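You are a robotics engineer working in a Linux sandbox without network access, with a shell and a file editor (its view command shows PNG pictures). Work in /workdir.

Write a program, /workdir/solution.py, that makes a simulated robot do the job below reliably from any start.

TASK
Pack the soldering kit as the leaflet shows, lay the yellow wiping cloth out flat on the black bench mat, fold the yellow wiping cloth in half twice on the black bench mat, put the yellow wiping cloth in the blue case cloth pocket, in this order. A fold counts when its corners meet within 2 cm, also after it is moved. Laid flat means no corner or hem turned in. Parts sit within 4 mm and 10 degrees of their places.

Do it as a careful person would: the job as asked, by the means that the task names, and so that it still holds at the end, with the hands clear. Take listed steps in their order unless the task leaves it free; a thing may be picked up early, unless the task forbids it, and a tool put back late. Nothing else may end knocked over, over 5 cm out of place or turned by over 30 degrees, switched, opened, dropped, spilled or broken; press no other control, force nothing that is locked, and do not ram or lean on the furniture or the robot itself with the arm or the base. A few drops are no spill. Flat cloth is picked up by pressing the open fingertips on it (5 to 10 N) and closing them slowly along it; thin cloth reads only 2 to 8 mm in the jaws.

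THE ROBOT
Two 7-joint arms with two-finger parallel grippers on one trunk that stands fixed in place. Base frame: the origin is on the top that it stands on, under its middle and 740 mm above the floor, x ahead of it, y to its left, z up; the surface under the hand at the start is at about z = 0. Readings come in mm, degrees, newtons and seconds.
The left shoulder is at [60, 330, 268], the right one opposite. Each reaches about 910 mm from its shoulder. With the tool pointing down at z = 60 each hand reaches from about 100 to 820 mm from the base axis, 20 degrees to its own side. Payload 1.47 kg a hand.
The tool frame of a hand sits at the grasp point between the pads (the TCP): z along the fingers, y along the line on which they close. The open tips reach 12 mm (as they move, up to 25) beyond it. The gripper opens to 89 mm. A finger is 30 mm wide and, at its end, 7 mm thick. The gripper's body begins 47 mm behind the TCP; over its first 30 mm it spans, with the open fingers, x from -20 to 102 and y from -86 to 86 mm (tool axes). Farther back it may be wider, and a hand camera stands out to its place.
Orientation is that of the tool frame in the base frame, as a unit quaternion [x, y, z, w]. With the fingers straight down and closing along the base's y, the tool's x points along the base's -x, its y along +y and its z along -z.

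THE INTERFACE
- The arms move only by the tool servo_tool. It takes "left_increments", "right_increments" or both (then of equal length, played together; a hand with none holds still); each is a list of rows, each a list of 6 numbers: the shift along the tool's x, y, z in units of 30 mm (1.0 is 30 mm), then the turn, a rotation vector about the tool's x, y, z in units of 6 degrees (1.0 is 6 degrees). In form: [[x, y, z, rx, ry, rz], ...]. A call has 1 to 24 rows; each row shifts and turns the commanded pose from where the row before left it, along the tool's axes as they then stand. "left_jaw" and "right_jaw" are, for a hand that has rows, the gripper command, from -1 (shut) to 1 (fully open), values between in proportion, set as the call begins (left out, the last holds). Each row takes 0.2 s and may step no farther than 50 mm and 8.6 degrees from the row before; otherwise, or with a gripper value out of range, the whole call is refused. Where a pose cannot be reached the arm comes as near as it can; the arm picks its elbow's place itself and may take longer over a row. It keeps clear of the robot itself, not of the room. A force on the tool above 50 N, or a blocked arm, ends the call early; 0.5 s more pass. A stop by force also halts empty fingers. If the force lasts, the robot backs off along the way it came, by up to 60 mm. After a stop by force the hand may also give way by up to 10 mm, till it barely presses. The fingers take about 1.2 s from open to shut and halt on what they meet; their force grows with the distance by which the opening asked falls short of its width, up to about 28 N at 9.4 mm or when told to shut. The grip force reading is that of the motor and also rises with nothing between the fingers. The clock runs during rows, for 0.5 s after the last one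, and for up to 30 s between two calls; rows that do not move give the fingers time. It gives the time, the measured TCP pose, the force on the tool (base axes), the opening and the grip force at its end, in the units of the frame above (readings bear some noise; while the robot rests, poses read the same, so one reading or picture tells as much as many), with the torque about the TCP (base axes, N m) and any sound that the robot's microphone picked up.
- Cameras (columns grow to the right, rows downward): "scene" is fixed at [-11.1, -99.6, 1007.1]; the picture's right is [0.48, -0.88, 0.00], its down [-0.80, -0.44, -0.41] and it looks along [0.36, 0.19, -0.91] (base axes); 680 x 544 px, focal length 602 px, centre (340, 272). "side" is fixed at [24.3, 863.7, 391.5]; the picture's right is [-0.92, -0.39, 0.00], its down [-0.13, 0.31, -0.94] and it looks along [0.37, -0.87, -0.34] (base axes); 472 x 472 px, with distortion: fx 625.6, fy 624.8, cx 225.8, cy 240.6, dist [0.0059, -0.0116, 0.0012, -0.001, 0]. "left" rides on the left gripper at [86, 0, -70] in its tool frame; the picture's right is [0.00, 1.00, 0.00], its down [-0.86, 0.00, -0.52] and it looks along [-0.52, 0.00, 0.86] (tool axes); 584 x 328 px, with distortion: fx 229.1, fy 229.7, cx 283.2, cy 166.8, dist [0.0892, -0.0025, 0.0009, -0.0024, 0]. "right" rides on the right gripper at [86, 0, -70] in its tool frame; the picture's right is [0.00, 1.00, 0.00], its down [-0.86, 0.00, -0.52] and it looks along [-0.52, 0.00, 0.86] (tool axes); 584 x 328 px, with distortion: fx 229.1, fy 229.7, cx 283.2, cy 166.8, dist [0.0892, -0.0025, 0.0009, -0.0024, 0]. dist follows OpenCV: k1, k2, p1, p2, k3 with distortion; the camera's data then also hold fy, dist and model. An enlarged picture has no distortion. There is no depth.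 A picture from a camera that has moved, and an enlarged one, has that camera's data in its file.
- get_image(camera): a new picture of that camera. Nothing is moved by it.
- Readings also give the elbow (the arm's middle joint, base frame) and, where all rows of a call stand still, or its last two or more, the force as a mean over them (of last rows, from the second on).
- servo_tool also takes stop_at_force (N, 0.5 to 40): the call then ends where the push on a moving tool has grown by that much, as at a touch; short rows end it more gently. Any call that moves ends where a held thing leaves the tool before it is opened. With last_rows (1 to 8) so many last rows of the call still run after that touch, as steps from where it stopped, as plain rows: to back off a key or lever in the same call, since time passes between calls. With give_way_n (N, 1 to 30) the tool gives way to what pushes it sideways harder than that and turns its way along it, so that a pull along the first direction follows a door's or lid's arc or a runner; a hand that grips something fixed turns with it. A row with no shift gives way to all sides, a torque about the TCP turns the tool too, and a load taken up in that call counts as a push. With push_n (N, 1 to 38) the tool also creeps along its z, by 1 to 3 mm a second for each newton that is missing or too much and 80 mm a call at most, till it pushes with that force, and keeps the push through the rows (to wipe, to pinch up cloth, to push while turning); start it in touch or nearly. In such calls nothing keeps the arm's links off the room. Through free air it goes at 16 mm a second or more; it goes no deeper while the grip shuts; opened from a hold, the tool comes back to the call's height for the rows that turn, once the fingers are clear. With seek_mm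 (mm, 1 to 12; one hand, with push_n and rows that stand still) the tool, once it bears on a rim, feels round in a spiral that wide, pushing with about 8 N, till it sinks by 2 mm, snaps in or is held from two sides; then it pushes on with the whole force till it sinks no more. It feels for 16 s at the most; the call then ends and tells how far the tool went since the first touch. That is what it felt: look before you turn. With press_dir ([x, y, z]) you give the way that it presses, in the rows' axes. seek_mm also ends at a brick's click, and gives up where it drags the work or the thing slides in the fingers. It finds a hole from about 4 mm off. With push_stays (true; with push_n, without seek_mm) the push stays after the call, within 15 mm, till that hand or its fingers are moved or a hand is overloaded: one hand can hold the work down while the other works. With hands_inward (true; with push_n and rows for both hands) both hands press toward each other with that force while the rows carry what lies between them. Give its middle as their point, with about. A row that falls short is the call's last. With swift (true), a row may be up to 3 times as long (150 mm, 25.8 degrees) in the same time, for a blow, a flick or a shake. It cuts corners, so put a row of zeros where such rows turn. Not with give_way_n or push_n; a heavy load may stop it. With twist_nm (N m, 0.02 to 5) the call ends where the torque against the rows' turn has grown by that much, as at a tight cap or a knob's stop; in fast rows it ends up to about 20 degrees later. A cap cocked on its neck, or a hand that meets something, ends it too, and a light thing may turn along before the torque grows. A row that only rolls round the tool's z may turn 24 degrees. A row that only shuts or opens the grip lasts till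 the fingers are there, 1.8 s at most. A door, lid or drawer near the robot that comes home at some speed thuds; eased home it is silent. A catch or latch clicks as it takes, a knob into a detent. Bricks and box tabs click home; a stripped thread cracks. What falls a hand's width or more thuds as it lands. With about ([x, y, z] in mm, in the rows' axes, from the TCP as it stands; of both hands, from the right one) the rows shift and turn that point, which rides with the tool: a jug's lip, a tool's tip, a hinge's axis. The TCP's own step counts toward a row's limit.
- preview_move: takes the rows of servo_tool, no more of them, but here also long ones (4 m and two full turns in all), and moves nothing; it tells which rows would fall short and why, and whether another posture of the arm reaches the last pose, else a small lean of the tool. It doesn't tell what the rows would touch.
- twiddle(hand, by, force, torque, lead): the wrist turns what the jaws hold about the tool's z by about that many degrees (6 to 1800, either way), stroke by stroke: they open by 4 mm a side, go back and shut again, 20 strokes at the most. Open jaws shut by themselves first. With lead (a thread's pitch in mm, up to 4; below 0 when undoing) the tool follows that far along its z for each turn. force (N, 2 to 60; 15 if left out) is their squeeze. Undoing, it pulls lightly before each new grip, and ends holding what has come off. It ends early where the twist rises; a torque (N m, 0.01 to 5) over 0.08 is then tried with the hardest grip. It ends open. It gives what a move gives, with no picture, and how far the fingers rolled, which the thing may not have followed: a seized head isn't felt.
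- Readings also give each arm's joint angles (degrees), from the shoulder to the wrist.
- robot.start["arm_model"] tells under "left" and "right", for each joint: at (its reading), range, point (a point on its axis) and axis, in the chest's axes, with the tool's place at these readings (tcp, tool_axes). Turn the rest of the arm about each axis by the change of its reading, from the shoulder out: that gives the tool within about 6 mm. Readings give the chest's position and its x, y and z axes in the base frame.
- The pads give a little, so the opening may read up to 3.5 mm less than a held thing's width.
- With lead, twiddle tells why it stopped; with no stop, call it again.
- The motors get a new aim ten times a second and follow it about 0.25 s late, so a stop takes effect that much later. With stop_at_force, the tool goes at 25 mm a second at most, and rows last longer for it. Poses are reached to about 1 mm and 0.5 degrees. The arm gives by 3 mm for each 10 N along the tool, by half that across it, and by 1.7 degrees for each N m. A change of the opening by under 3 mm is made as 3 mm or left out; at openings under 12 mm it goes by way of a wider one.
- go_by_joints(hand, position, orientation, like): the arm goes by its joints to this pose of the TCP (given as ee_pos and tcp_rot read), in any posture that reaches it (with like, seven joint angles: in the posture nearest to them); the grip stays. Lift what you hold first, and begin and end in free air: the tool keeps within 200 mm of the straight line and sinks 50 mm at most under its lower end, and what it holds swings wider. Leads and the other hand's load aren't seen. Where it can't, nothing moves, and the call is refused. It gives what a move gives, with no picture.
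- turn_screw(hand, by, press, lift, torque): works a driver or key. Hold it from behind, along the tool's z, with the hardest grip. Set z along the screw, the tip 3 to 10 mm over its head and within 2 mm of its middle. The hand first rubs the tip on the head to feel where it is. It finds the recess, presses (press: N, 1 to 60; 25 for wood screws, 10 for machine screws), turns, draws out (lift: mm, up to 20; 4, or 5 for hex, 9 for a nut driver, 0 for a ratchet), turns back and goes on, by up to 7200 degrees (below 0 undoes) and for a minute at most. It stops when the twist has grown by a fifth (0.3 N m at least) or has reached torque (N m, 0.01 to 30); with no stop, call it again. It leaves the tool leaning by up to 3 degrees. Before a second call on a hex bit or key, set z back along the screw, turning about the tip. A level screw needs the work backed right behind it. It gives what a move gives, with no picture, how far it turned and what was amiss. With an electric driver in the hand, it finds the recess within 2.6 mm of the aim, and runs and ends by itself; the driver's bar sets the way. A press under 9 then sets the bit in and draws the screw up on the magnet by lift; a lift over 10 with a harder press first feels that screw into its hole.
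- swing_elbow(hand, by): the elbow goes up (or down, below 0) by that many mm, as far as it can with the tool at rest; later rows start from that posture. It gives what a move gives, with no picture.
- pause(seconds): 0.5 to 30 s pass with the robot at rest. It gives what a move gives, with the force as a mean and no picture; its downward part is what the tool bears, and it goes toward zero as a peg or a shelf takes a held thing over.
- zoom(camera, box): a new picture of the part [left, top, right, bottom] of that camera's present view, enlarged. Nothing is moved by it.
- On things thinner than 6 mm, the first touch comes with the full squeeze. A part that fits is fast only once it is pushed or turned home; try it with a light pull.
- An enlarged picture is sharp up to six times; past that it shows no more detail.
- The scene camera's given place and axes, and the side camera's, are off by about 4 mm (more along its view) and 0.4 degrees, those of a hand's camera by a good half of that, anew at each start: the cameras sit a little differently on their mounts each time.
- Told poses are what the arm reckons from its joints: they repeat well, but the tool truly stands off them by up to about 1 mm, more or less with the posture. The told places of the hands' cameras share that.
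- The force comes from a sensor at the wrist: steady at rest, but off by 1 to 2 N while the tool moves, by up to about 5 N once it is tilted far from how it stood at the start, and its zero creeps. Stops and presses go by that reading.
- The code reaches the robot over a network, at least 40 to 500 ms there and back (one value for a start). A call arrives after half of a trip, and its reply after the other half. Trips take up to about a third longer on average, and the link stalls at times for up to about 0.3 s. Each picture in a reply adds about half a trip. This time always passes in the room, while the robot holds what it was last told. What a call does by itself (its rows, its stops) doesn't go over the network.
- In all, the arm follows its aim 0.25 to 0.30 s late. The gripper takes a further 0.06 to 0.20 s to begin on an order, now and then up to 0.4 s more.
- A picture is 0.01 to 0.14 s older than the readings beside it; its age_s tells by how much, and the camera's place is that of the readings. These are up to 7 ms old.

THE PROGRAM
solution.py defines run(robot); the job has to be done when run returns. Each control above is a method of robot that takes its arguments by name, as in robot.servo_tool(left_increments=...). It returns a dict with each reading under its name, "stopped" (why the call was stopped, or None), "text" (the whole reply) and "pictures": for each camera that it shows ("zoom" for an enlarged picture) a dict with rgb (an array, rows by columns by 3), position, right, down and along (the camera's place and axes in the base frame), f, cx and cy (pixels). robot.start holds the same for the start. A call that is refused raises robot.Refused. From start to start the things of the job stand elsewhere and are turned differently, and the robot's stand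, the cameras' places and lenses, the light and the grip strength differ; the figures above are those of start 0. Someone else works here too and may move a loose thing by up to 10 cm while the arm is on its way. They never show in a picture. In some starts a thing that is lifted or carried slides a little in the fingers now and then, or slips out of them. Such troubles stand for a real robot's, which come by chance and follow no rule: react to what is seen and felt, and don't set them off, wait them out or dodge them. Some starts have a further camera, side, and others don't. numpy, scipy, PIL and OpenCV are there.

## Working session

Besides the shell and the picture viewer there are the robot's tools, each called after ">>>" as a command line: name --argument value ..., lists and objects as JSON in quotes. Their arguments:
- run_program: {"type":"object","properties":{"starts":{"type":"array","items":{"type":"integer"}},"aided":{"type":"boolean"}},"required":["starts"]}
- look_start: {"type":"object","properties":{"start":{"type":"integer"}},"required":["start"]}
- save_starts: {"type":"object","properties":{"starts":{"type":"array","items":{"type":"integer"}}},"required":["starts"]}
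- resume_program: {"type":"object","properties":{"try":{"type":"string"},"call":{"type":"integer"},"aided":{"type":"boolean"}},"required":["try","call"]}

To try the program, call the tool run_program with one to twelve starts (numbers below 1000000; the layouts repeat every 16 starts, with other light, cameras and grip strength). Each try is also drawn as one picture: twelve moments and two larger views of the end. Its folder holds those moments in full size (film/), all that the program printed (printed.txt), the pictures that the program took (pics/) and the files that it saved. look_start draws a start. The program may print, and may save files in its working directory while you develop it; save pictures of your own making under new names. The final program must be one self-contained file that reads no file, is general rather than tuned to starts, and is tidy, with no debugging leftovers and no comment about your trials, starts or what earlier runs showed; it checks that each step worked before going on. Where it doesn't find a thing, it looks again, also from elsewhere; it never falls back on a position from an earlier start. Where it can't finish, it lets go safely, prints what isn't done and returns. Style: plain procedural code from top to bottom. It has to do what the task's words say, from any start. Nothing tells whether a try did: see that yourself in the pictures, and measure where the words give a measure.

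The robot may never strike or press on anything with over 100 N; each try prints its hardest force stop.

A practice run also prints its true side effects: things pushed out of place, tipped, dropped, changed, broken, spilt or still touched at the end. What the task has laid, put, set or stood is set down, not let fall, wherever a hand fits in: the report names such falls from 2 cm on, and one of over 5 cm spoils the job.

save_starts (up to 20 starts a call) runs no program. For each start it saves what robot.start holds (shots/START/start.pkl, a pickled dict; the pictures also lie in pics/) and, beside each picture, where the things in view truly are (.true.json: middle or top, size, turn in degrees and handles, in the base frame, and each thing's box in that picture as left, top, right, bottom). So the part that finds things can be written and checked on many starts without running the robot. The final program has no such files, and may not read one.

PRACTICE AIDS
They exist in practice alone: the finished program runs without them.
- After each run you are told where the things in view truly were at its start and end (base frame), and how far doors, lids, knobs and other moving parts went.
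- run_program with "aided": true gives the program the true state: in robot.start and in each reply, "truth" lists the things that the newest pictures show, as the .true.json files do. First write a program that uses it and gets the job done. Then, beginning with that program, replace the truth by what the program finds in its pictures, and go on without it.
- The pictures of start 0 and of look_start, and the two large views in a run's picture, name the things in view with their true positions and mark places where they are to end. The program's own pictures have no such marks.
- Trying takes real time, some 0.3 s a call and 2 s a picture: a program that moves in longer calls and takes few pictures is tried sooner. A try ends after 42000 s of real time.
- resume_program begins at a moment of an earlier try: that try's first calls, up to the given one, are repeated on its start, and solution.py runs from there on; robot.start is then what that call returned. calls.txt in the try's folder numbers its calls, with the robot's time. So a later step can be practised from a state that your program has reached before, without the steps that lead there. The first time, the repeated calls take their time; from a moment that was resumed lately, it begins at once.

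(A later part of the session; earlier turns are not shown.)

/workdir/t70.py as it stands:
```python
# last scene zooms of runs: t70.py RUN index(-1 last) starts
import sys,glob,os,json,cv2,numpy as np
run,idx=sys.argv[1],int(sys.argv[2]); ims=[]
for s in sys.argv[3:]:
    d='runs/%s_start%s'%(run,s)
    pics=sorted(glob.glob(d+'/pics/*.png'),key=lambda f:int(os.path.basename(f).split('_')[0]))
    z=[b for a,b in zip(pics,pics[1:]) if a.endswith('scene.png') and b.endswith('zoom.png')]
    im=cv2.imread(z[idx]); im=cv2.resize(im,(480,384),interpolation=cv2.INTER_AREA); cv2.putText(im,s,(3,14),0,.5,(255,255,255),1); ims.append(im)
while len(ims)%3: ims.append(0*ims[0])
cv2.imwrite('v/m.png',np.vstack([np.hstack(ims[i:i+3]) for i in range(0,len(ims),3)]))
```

```bash
cd /workdir; cat src/g_cloth.py | sed -n 1,140p; sed -n 395,520p src/g_cloth.py; cat src/y_run.py
```

```text
# ---------------------------------------------------------------- seeing the cloth

# Places on the cloth are (x, y) in the mat's frame.
CLOTH_DEPTH, CLOTH_WIDTH = 275, 335
PRESSED_LAYER = .75
FINGERS_PUSH = 8
NEAR_LEFT, NEAR_RIGHT, FAR_RIGHT, FAR_LEFT = range(4)
CORNER_SIGNS = np.array([[-1, 1], [-1, -1], [1, -1], [1, 1]])
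POCKET_X = (HIGH_FOAM_X[1], CASE_HALF[0] - CASE_WALL)


def off_mat(job, places, height):
    """Places in the mat's frame, as points of the base frame."""
    places = np.asarray(places, float)
    return apply(job['mat'], np.concatenate([places, np.full(places.shape[:-1] + (1,), height)], -1))


def cloth_rim(job, view):
    """The rim of the largest patch that has the hue of the yellow on the mat and in the case, or None."""
    near, right = -MAT_HALF[0] - 60, -2 * MAT_HALF[1]
    x, y = np.mgrid[near:-near, right:MAT_HALF[1] + 2 * CASE_HALF[1] + 60]
    pixels = project(view, off_mat(job, np.dstack([x, y]), 4))
    yellow = (sample(mask(view, 'yellow'), pixels) > .5) & in_view(view, pixels)
    hue, likely = sample(cv2.cvtColor(view['rgb'], cv2.COLOR_RGB2HSV)[..., 0], pixels), yellow & (y > -MAT_HALF[1])
    if likely.sum() < 3000:
        return None
    plan = (yellow & (np.abs(hue - np.median(hue[likely])) < 5.5)).astype(np.uint8)
    for operation in (cv2.MORPH_CLOSE, cv2.MORPH_OPEN):
        plan = cv2.morphologyEx(plan, operation, np.ones((5, 5)))
    rim = max(cv2.findContours(plan, cv2.RETR_EXTERNAL, cv2.CHAIN_APPROX_NONE)[0], key=cv2.contourArea, default=None)
    return None if rim is None or cv2.contourArea(rim) < 10000 else rim[:, 0, ::-1] + [near, right * 1.0]


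def look_at_cloth(job):
    """The cloth's rim as seen from above, with the hands out of the way."""
    park(job)
    rim = cloth_rim(job, take(job, 'scene'))
    if rim is not None:
        rim = cloth_rim(job, take(job, 'scene', off_mat(job, np.r_[rim - 25, rim + 25], 5)))
    for view in lookouts(job) if rim is None else ():
        rim = cloth_rim(job, view)
        if rim is not None:
            break
    if rim is None:
        raise Unfinished('the cloth was not found')
    log('cloth', corners_of(rim).astype(int).tolist(), '%.3f' % share_of(rim), truth_cloth(job))
    job['rim'] = rim
    return rim


def corners_of(rim):
    return rim[(rim @ CORNER_SIGNS.T).argmax(0)]


def side_length(rim, first, second):
    corners = corners_of(rim)
    return np.linalg.norm(corners[first] - corners[second])


def share_of(rim):
    """The area within the rim, as a share of the whole cloth's."""
    return cv2.contourArea(rim.astype(np.float32)) / (CLOTH_DEPTH * CLOTH_WIDTH)


def hem_at(rim, first, second, inset):
    """The place on the side between two corners that lies inset from the first, and the way into the cloth there."""
    start, end = (rim @ CORNER_SIGNS.T).argmax(0)[[first, second]]
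    ring, end = np.roll(rim, -start, 0), (end - start) % len(rim)
    side = ring[:end + 1] if end < len(rim) / 2 else np.r_[ring[:1], ring[:end - 1:-1]]
    near = side[np.argsort(np.abs(np.linalg.norm(side - side[0], axis=1) - inset))[:28]]
    place = near.mean(0)
    inward = np.linalg.svd(near - place)[2][1]
    return place, inward * np.sign(inward @ (rim.mean(0) - place))


def middle_of(rim, first, second, along):
    """The place along a folded side that begins at the first corner, and the way into the cloth square to that side."""
    corners = corners_of(rim)
    place = hem_at(rim, first, second, along)[0]
    inward = unit(corners[second] - corners[first]) @ [[0, 1], [-1, 0]]
    return place, inward * np.sign(inward @ (rim.mean(0) - place))


def are_corners_out(rim):
    """Whether the rim has four square corners; one that is turned in shows as blunt."""
    tips = (rim @ CORNER_SIGNS.T).argmax(0)
    before, after = (unit(rim[(tips + steps) % len(rim)] - rim[tips]) for steps in (-25, 25))
    log('  corners', np.degrees(np.arccos((before * after).sum(1))))
    return ((before * after).sum(1) > math.cos(math.radians(118))).all()


def is_on_mat(rim):
    return (np.abs(rim) < np.add(MAT_HALF, 3)).all()


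# ---------------------------------------------------------------- handling the cloth

INWARD = {'left': 90, 'right': -90}
HANDS_APART = 245


def tips_at(job, hand, place, height, yaw, width=0, slant=(0, 0)):
    """The stance with the fingertips' middle over a place and their lowest point at a height.

    The wrist leans by the slant along x and y, and also away from its own shoulder if it is close to that.
    """
    place = off_mat(job, place, height)
    x, y = stretch(hand, place)
    ahead = math.degrees(math.asin(np.clip((math.sqrt(max(0, 245 ** 2 - y * y)) - x) / WRIST, 0, .7)))
    lean = Rotation.from_rotvec([-slant[1], slant[0] + ahead, 0], degrees=True).as_matrix()
    rotation = job['mat'][:3, :3] @ lean @ turn('z', yaw) @ DOWN
    place[2] += FINGER_HALF * abs(rotation[2, 0]) + (width / 2 + 7) * abs(rotation[2, 1])
    return stance_of(frame(place - rotation[:, 2] * tip_reach(width), rotation), hand)


def yaw_along(way, near):
    """The yaw, near a given one, at which the fingers close along a way."""
    return (math.degrees(math.atan2(-way[0], way[1])) - near + 90) % 180 - 90 + near


def sweep(job, legs, **options):
    """Takes the hands through legs, each a number of rows and their stances. Returns whether they got through."""
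    paths = {hand: [stance(job, hand)] for hand in legs[0][1]}
    for rows, goals in legs:
        spans = [np.abs(goals[hand] - path[-1]) for hand, path in paths.items()]
        rows = max(rows, *(math.ceil(max(np.linalg.norm(span[:3]) / 45, span[3:].sum() / 7.5)) for span in spans))
        for hand, path in paths.items():
            path += list(np.linspace(path[-1], goals[hand], rows + 1)[1:])
    return not follow(job, {hand: path[1:] for hand, path in paths.items()}, **options) and arrived(job, legs[-1][1])


def is_clear_of_case(job, goal, width):
    return gap(pose_of(goal), hand_boxes(width), apply(job['case'], case_surface())) > 6.5


def come_over(job, goals, width):
    """Brings the hands from above to these stances. Returns whether they got there."""
    if not all(is_clear_of_case(job, goal + 8 * UP, width) for goal in goals.values()):
    raise Unfinished('the cloth does not lie flat')


def hang_and_double(job, rim, width):
    """Lifts the cloth by its midline till both halves hang, and lays it down from its hems on."""
    places = {'left': hem_at(rim, NEAR_LEFT, FAR_LEFT, CLOTH_DEPTH / 2)[0] - (0, 21),
              'right': hem_at(rim, NEAR_RIGHT, FAR_RIGHT, CLOTH_DEPTH / 2)[0] + (0, 25)}
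    across = places['left'] - places['right']
    at = functools.partial(pair_at, job, np.linalg.norm(across) / 2 - 1)
    hang, y, end = (CLOTH_DEPTH - width) / 2, -23, -1
    x = 140 - hang
    if (pinch_face(job, places, unit(across) @ [[0, -1], [1, 0]], width)
            and sweep(job, [(8, at(30, y, hang + 25)), (7, at(140, y, hang + 25)), (2, at(140, y, hang + 20))])
            and sweep(job, [(2, at(127, y, hang - 3)), (8, at(x + 18, end, 35)), (4, at(x - 22, end, 12))])):
        release(job, at(x - 37, end, 11, width + 3), width + 3)
    else:
        let_cloth_go(job, HANDS)


def length_of(rim, along):
    """How long the doubled cloth is, at some distance from its far side."""
    return np.linalg.norm(hem_at(rim, FAR_RIGHT, NEAR_RIGHT, along)[0] - hem_at(rim, FAR_LEFT, NEAR_LEFT, along)[0])


def turn_over(job, rim, pinch, first_rim):
    """Takes the doubled cloth by its left end, carries that in an arc onto the right end and irons it down.

    What the cloth has lost in length since it was first seen lies gathered at that end already. A pinch that is
    too thin or too thick for two even layers is laid back.
    """
    along, reach, thickest = pinch
    start, inward = middle_of(rim, FAR_LEFT, NEAR_LEFT, along)
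    gathered = np.clip(length_of(first_rim, along) - length_of(rim, along), 0, 30)
    log('  length', gathered, reach)
    corners = corners_of(rim)
    way = unit(corners[NEAR_RIGHT] - corners[NEAR_LEFT])
    across = way[::-1] * [1, -1]
    first = start + (reach - 3) * inward
    last = corners[FAR_RIGHT] + (along + 2) * across - (HEM_LEAD + gathered) * way
    yaws = yaw_along(inward, 0), yaw_along(way, 0)

    def at(share):
        place = first + (1 - math.cos(math.pi * share)) / 2 * (last - first)
        height = 17 + 90 * abs(math.sin(math.pi * share)) ** 1.3
        return {'right': tips_at(job, 'right', place, height, np.interp(share, (0, 1), yaws))}
    if not pinch_hems(job, {'right': (start, inward)}, {'right': 0}, 2, reach):
        let_cloth_go(job, ['right'])
    elif not 2.7 < opening(job, 'right') < thickest:
        lay_hem(job, 'right', first - 4 * inward, -inward, yaws[0], MAT_TOP, reach + 6, 0)
    elif sweep(job, [(1, at(step / 20)) for step in range(1, 21)]):
        lay_hem(job, 'right', last, way, yaws[1], MAT_TOP, min(42, reach + 4), 20)
        for lane in (along, 17):
            iron(job, 'right', last + (lane + 3 - along) * across + 5 * way, way, 42 + gathered)
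        lift_off(job, ['right'])
    else:
        let_cloth_go(job, ['right'])


def is_folded(rim, size):
    """Whether the cloth keeps within the rectangle that it makes when its corners meet, give or take the slack."""
    sides = sorted(cv2.minAreaRect(rim.astype(np.float32))[1])
    log('FOLDED', np.array(sides))
    return (np.abs(np.subtract(sides, size)) < FOLD_SLACK).all()


def fold(job, act, pinches, size):
    """Has the cloth folded in half to a size, with one of these pinches."""
    before = share_of(job['rim'])
    for pinch in pinches:
        act(job, job['rim'], pinch)
        if share_of(look_at_cloth(job)) < .8 * before:
            break
    if not is_folded(job['rim'], size):
        raise Unfinished('the cloth does not lie corner on corner')


def fold_once(job):
    fold(job, hang_and_double, MIDLINE_PINCHES, FOLDED_ONCE)


def fold_again(job):
    fold(job, functools.partial(turn_over, first_rim=job['rim']), END_PINCHES, FOLDED_TWICE)


def pocket_frame(job):
    """The middle of the case's pocket, in the mat's frame."""
    return np.linalg.inv(job['mat']) @ job['case'] @ frame((np.mean(POCKET_X), 0, 0))


def draw_into_pocket(job, rim, reach):
    """Takes the folded cloth by its last fold and draws it over the case's wall into the pocket."""
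    place, inward = middle_of(rim, NEAR_LEFT, FAR_LEFT, side_length(rim, NEAR_LEFT, FAR_LEFT) / 2)
    first, pocket = place + (reach - 3) * inward, pocket_frame(job)
    yaw = 180 + heading(pocket)

    def at(x, y, height):
        return {'left': tips_at(job, 'left', apply(pocket, (x, y, 0))[:2], height, yaw)}
    x, y, _ = apply(np.linalg.inv(pocket), np.r_[first, 0])
    lane, end = 2, 84 - reach
    if not pinch_hems(job, {'left': (place, inward)}, {'left': 180}, 4, reach):
        let_cloth_go(job, ['left'])
    elif not 2.9 < opening(job, 'left') < 14:
        lay_hem(job, 'left', first - 4 * inward, -inward, yaw_along(inward, 180), MAT_TOP, reach + 6, 0)
    elif (sweep(job, [(3, at(x, y + 30, 30))])
          and sweep(job, [(5, at(lane + 12, y + 120, 30)), (4, at(lane + 6, -160, 62)), (4, at(lane + 6, -100, 62)),
                          (7, at(lane, end - 32, 62)), (4, at(lane, end, 26))])):
        lay_hem(job, 'left', apply(pocket, (lane, end, 0))[:2], pocket[:2, 1], yaw, CASE_FLOOR, reach + 2, 10)
    else:
        let_cloth_go(job, ['left'])


def is_in_pocket(job, rim):
    local = apply(np.linalg.inv(pocket_frame(job)), np.c_[rim, np.zeros(len(rim))])
    return (np.abs(local[:, :2]) < [np.ptp(POCKET_X) / 2 + 16, CASE_HALF[1] + 12]).all()


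def stow(job):
    for reach in STOW_REACHES:
        draw_into_pocket(job, job['rim'], reach)
        if not is_on_mat(look_at_cloth(job)):
            break
    if not is_in_pocket(job, job['rim']):
        raise Unfinished('the cloth is not in the pocket')
    if not is_folded(job['rim'], FOLDED_TWICE):
        raise Unfinished('the cloth is in the pocket, but its corners have come apart')


# ---------------------------------------------------------------- the job

def begin(robot):
    """What the program knows, as it stands at the start."""
    job = dict(robot=robot, reading=robot.start, gains={}, mounts={}, cameras={}, parts={}, packed=[], dropped=set(),
               cloth=np.empty((0, 3)), case=None, mat=None, rim=None)
    for camera in ('scene', *HANDS):
        picture = robot.start['pictures'][camera]
        job['gains'][camera], job['mounts'][camera] = white_gains(picture['rgb']), np.eye(4)
        whole = job['cameras'][camera] = prepare(picture, job['gains'][camera], np.eye(4))
        if camera in HANDS:
            whole['pose'] = np.linalg.inv(tool(job, camera)) @ whole['pose']
    return job


def run(robot):
    job = begin(robot)
    steps = {'packing the kit': pack_kit, 'laying the cloth flat': lay_flat, 'the first fold': fold_once,
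             'the second fold': fold_again, 'putting the cloth in its pocket': stow}
    try:
        for name in list(steps):
            steps[name](job)
            del steps[name]
        log('DONE')
    except Exception as problem:
        print(f'Not done: {", ".join(steps)} ({problem}).')
        log('NOT DONE', problem, traceback.format_exc())
        let_go(job, HANDS)
    park(job)
```

```bash
cd /workdir; S=$(seq 5601 5612); python3 t70.py 065 -1 $S; cp v/m.png v/end65.png; python3 t70.py 065 -2 5603 5607 5610 5611; cp v/m.png v/f2.png; python3 t70.py 065 -3 5603 5607 5610 5611; cp v/m.png v/f1.png
python3 - <<'E'
import cv2,numpy as np
def row(p):
    m=cv2.imread(p); return np.hstack([m[:384],m[384:768,:480]])
cv2.imwrite('v/fail65.png',np.vstack([row('v/f1.png'),row('v/f2.png')]))
E
```

```text
(no output)
```

View /workdir/v/end65.png

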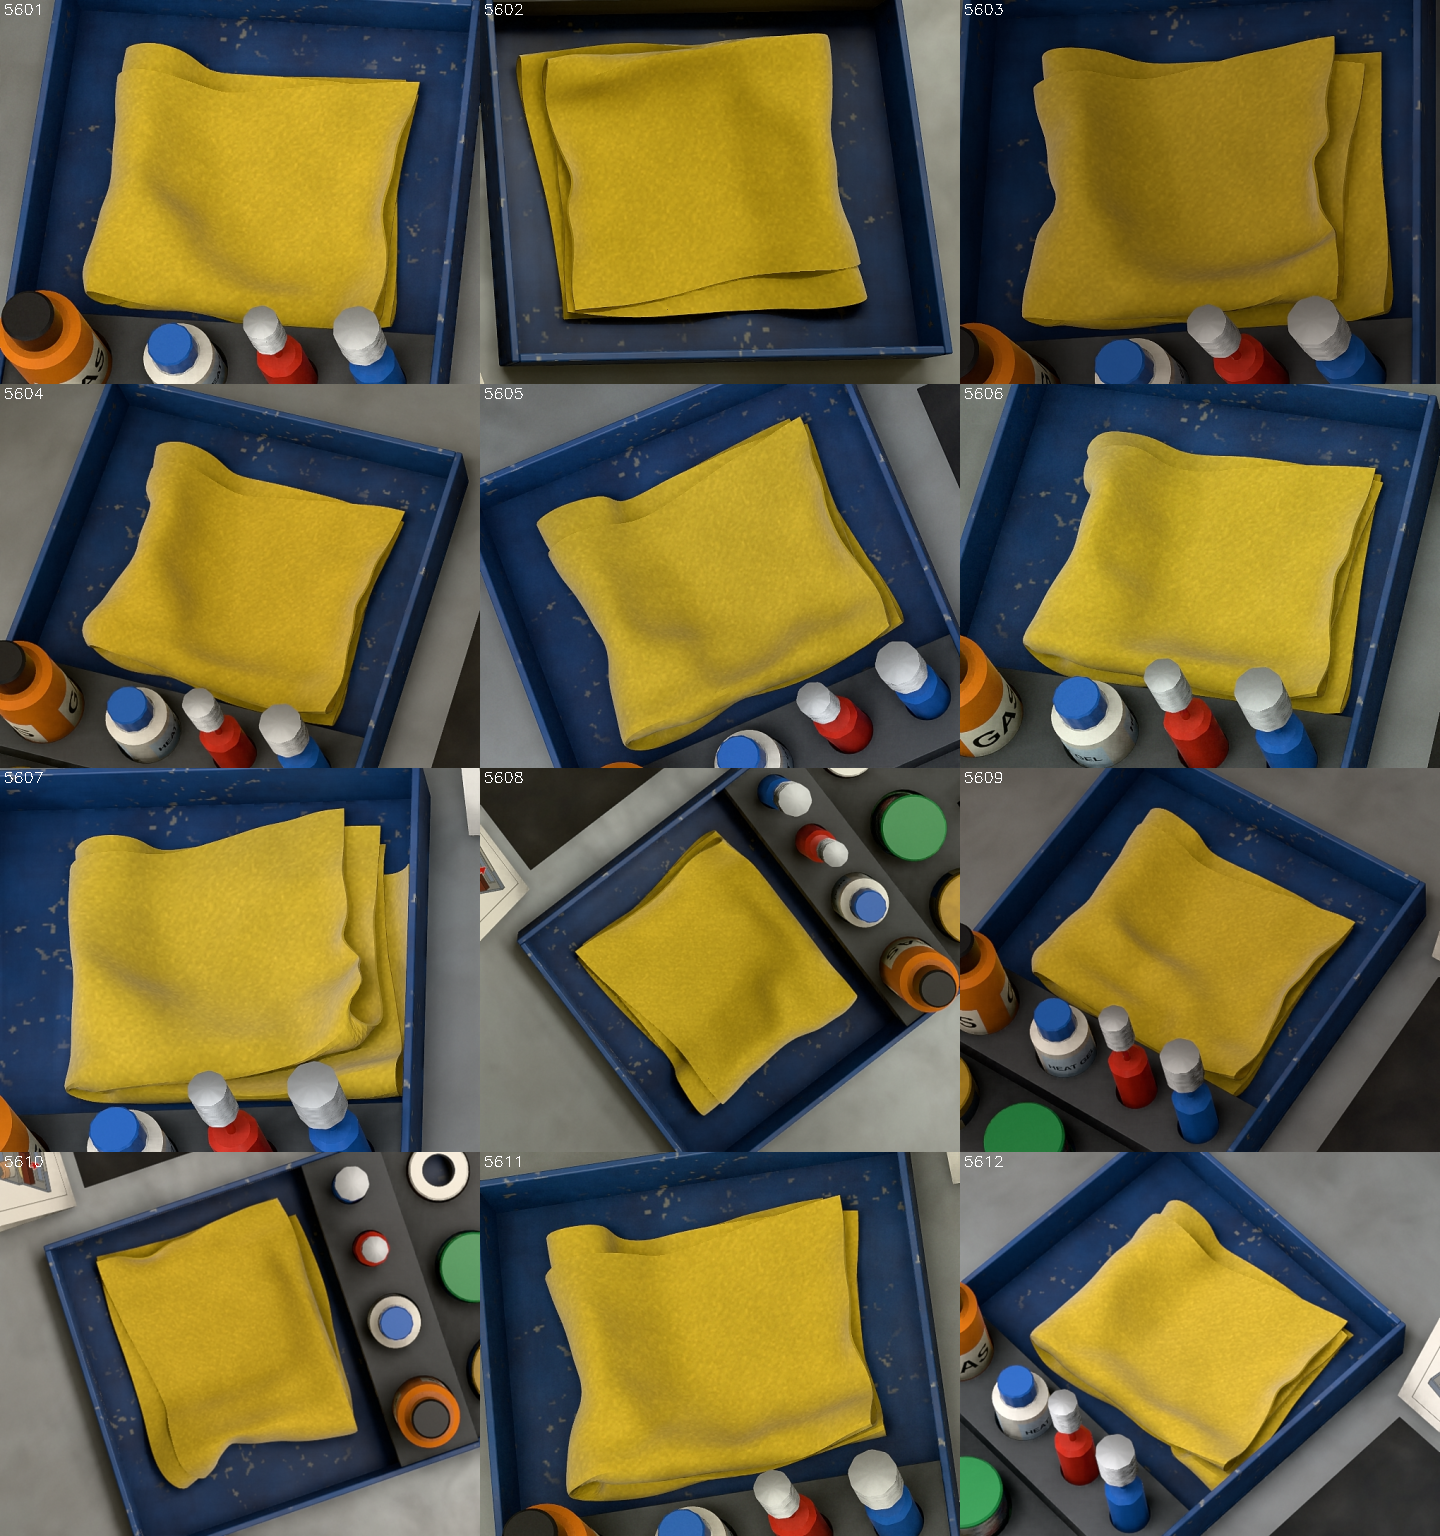

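View /workdir/v/fail65.png

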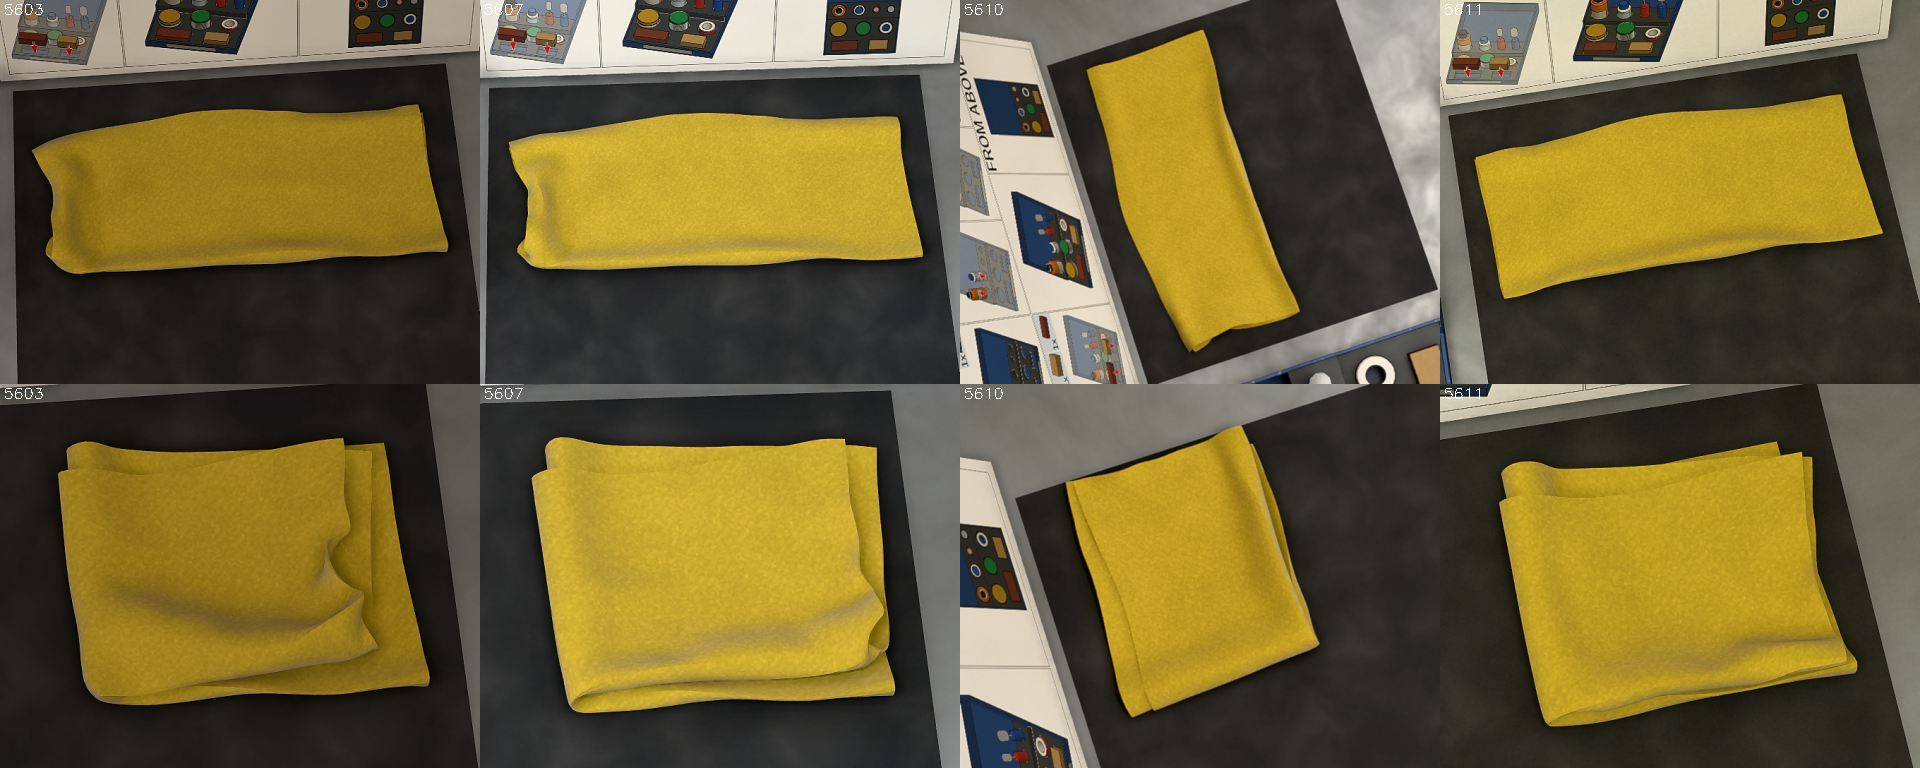

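View /workdir/runs/065_start5603/film.png

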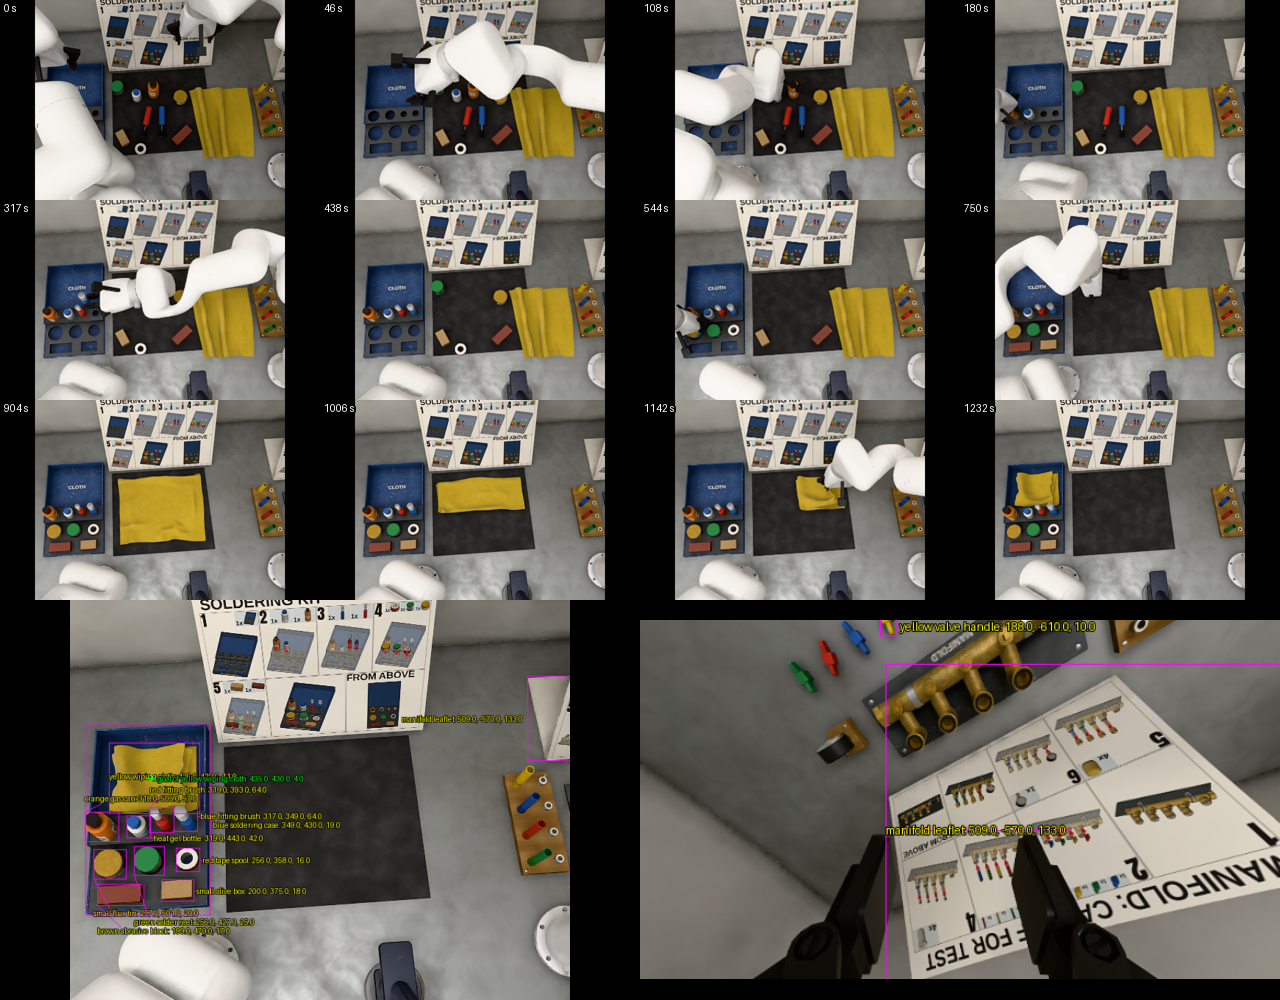

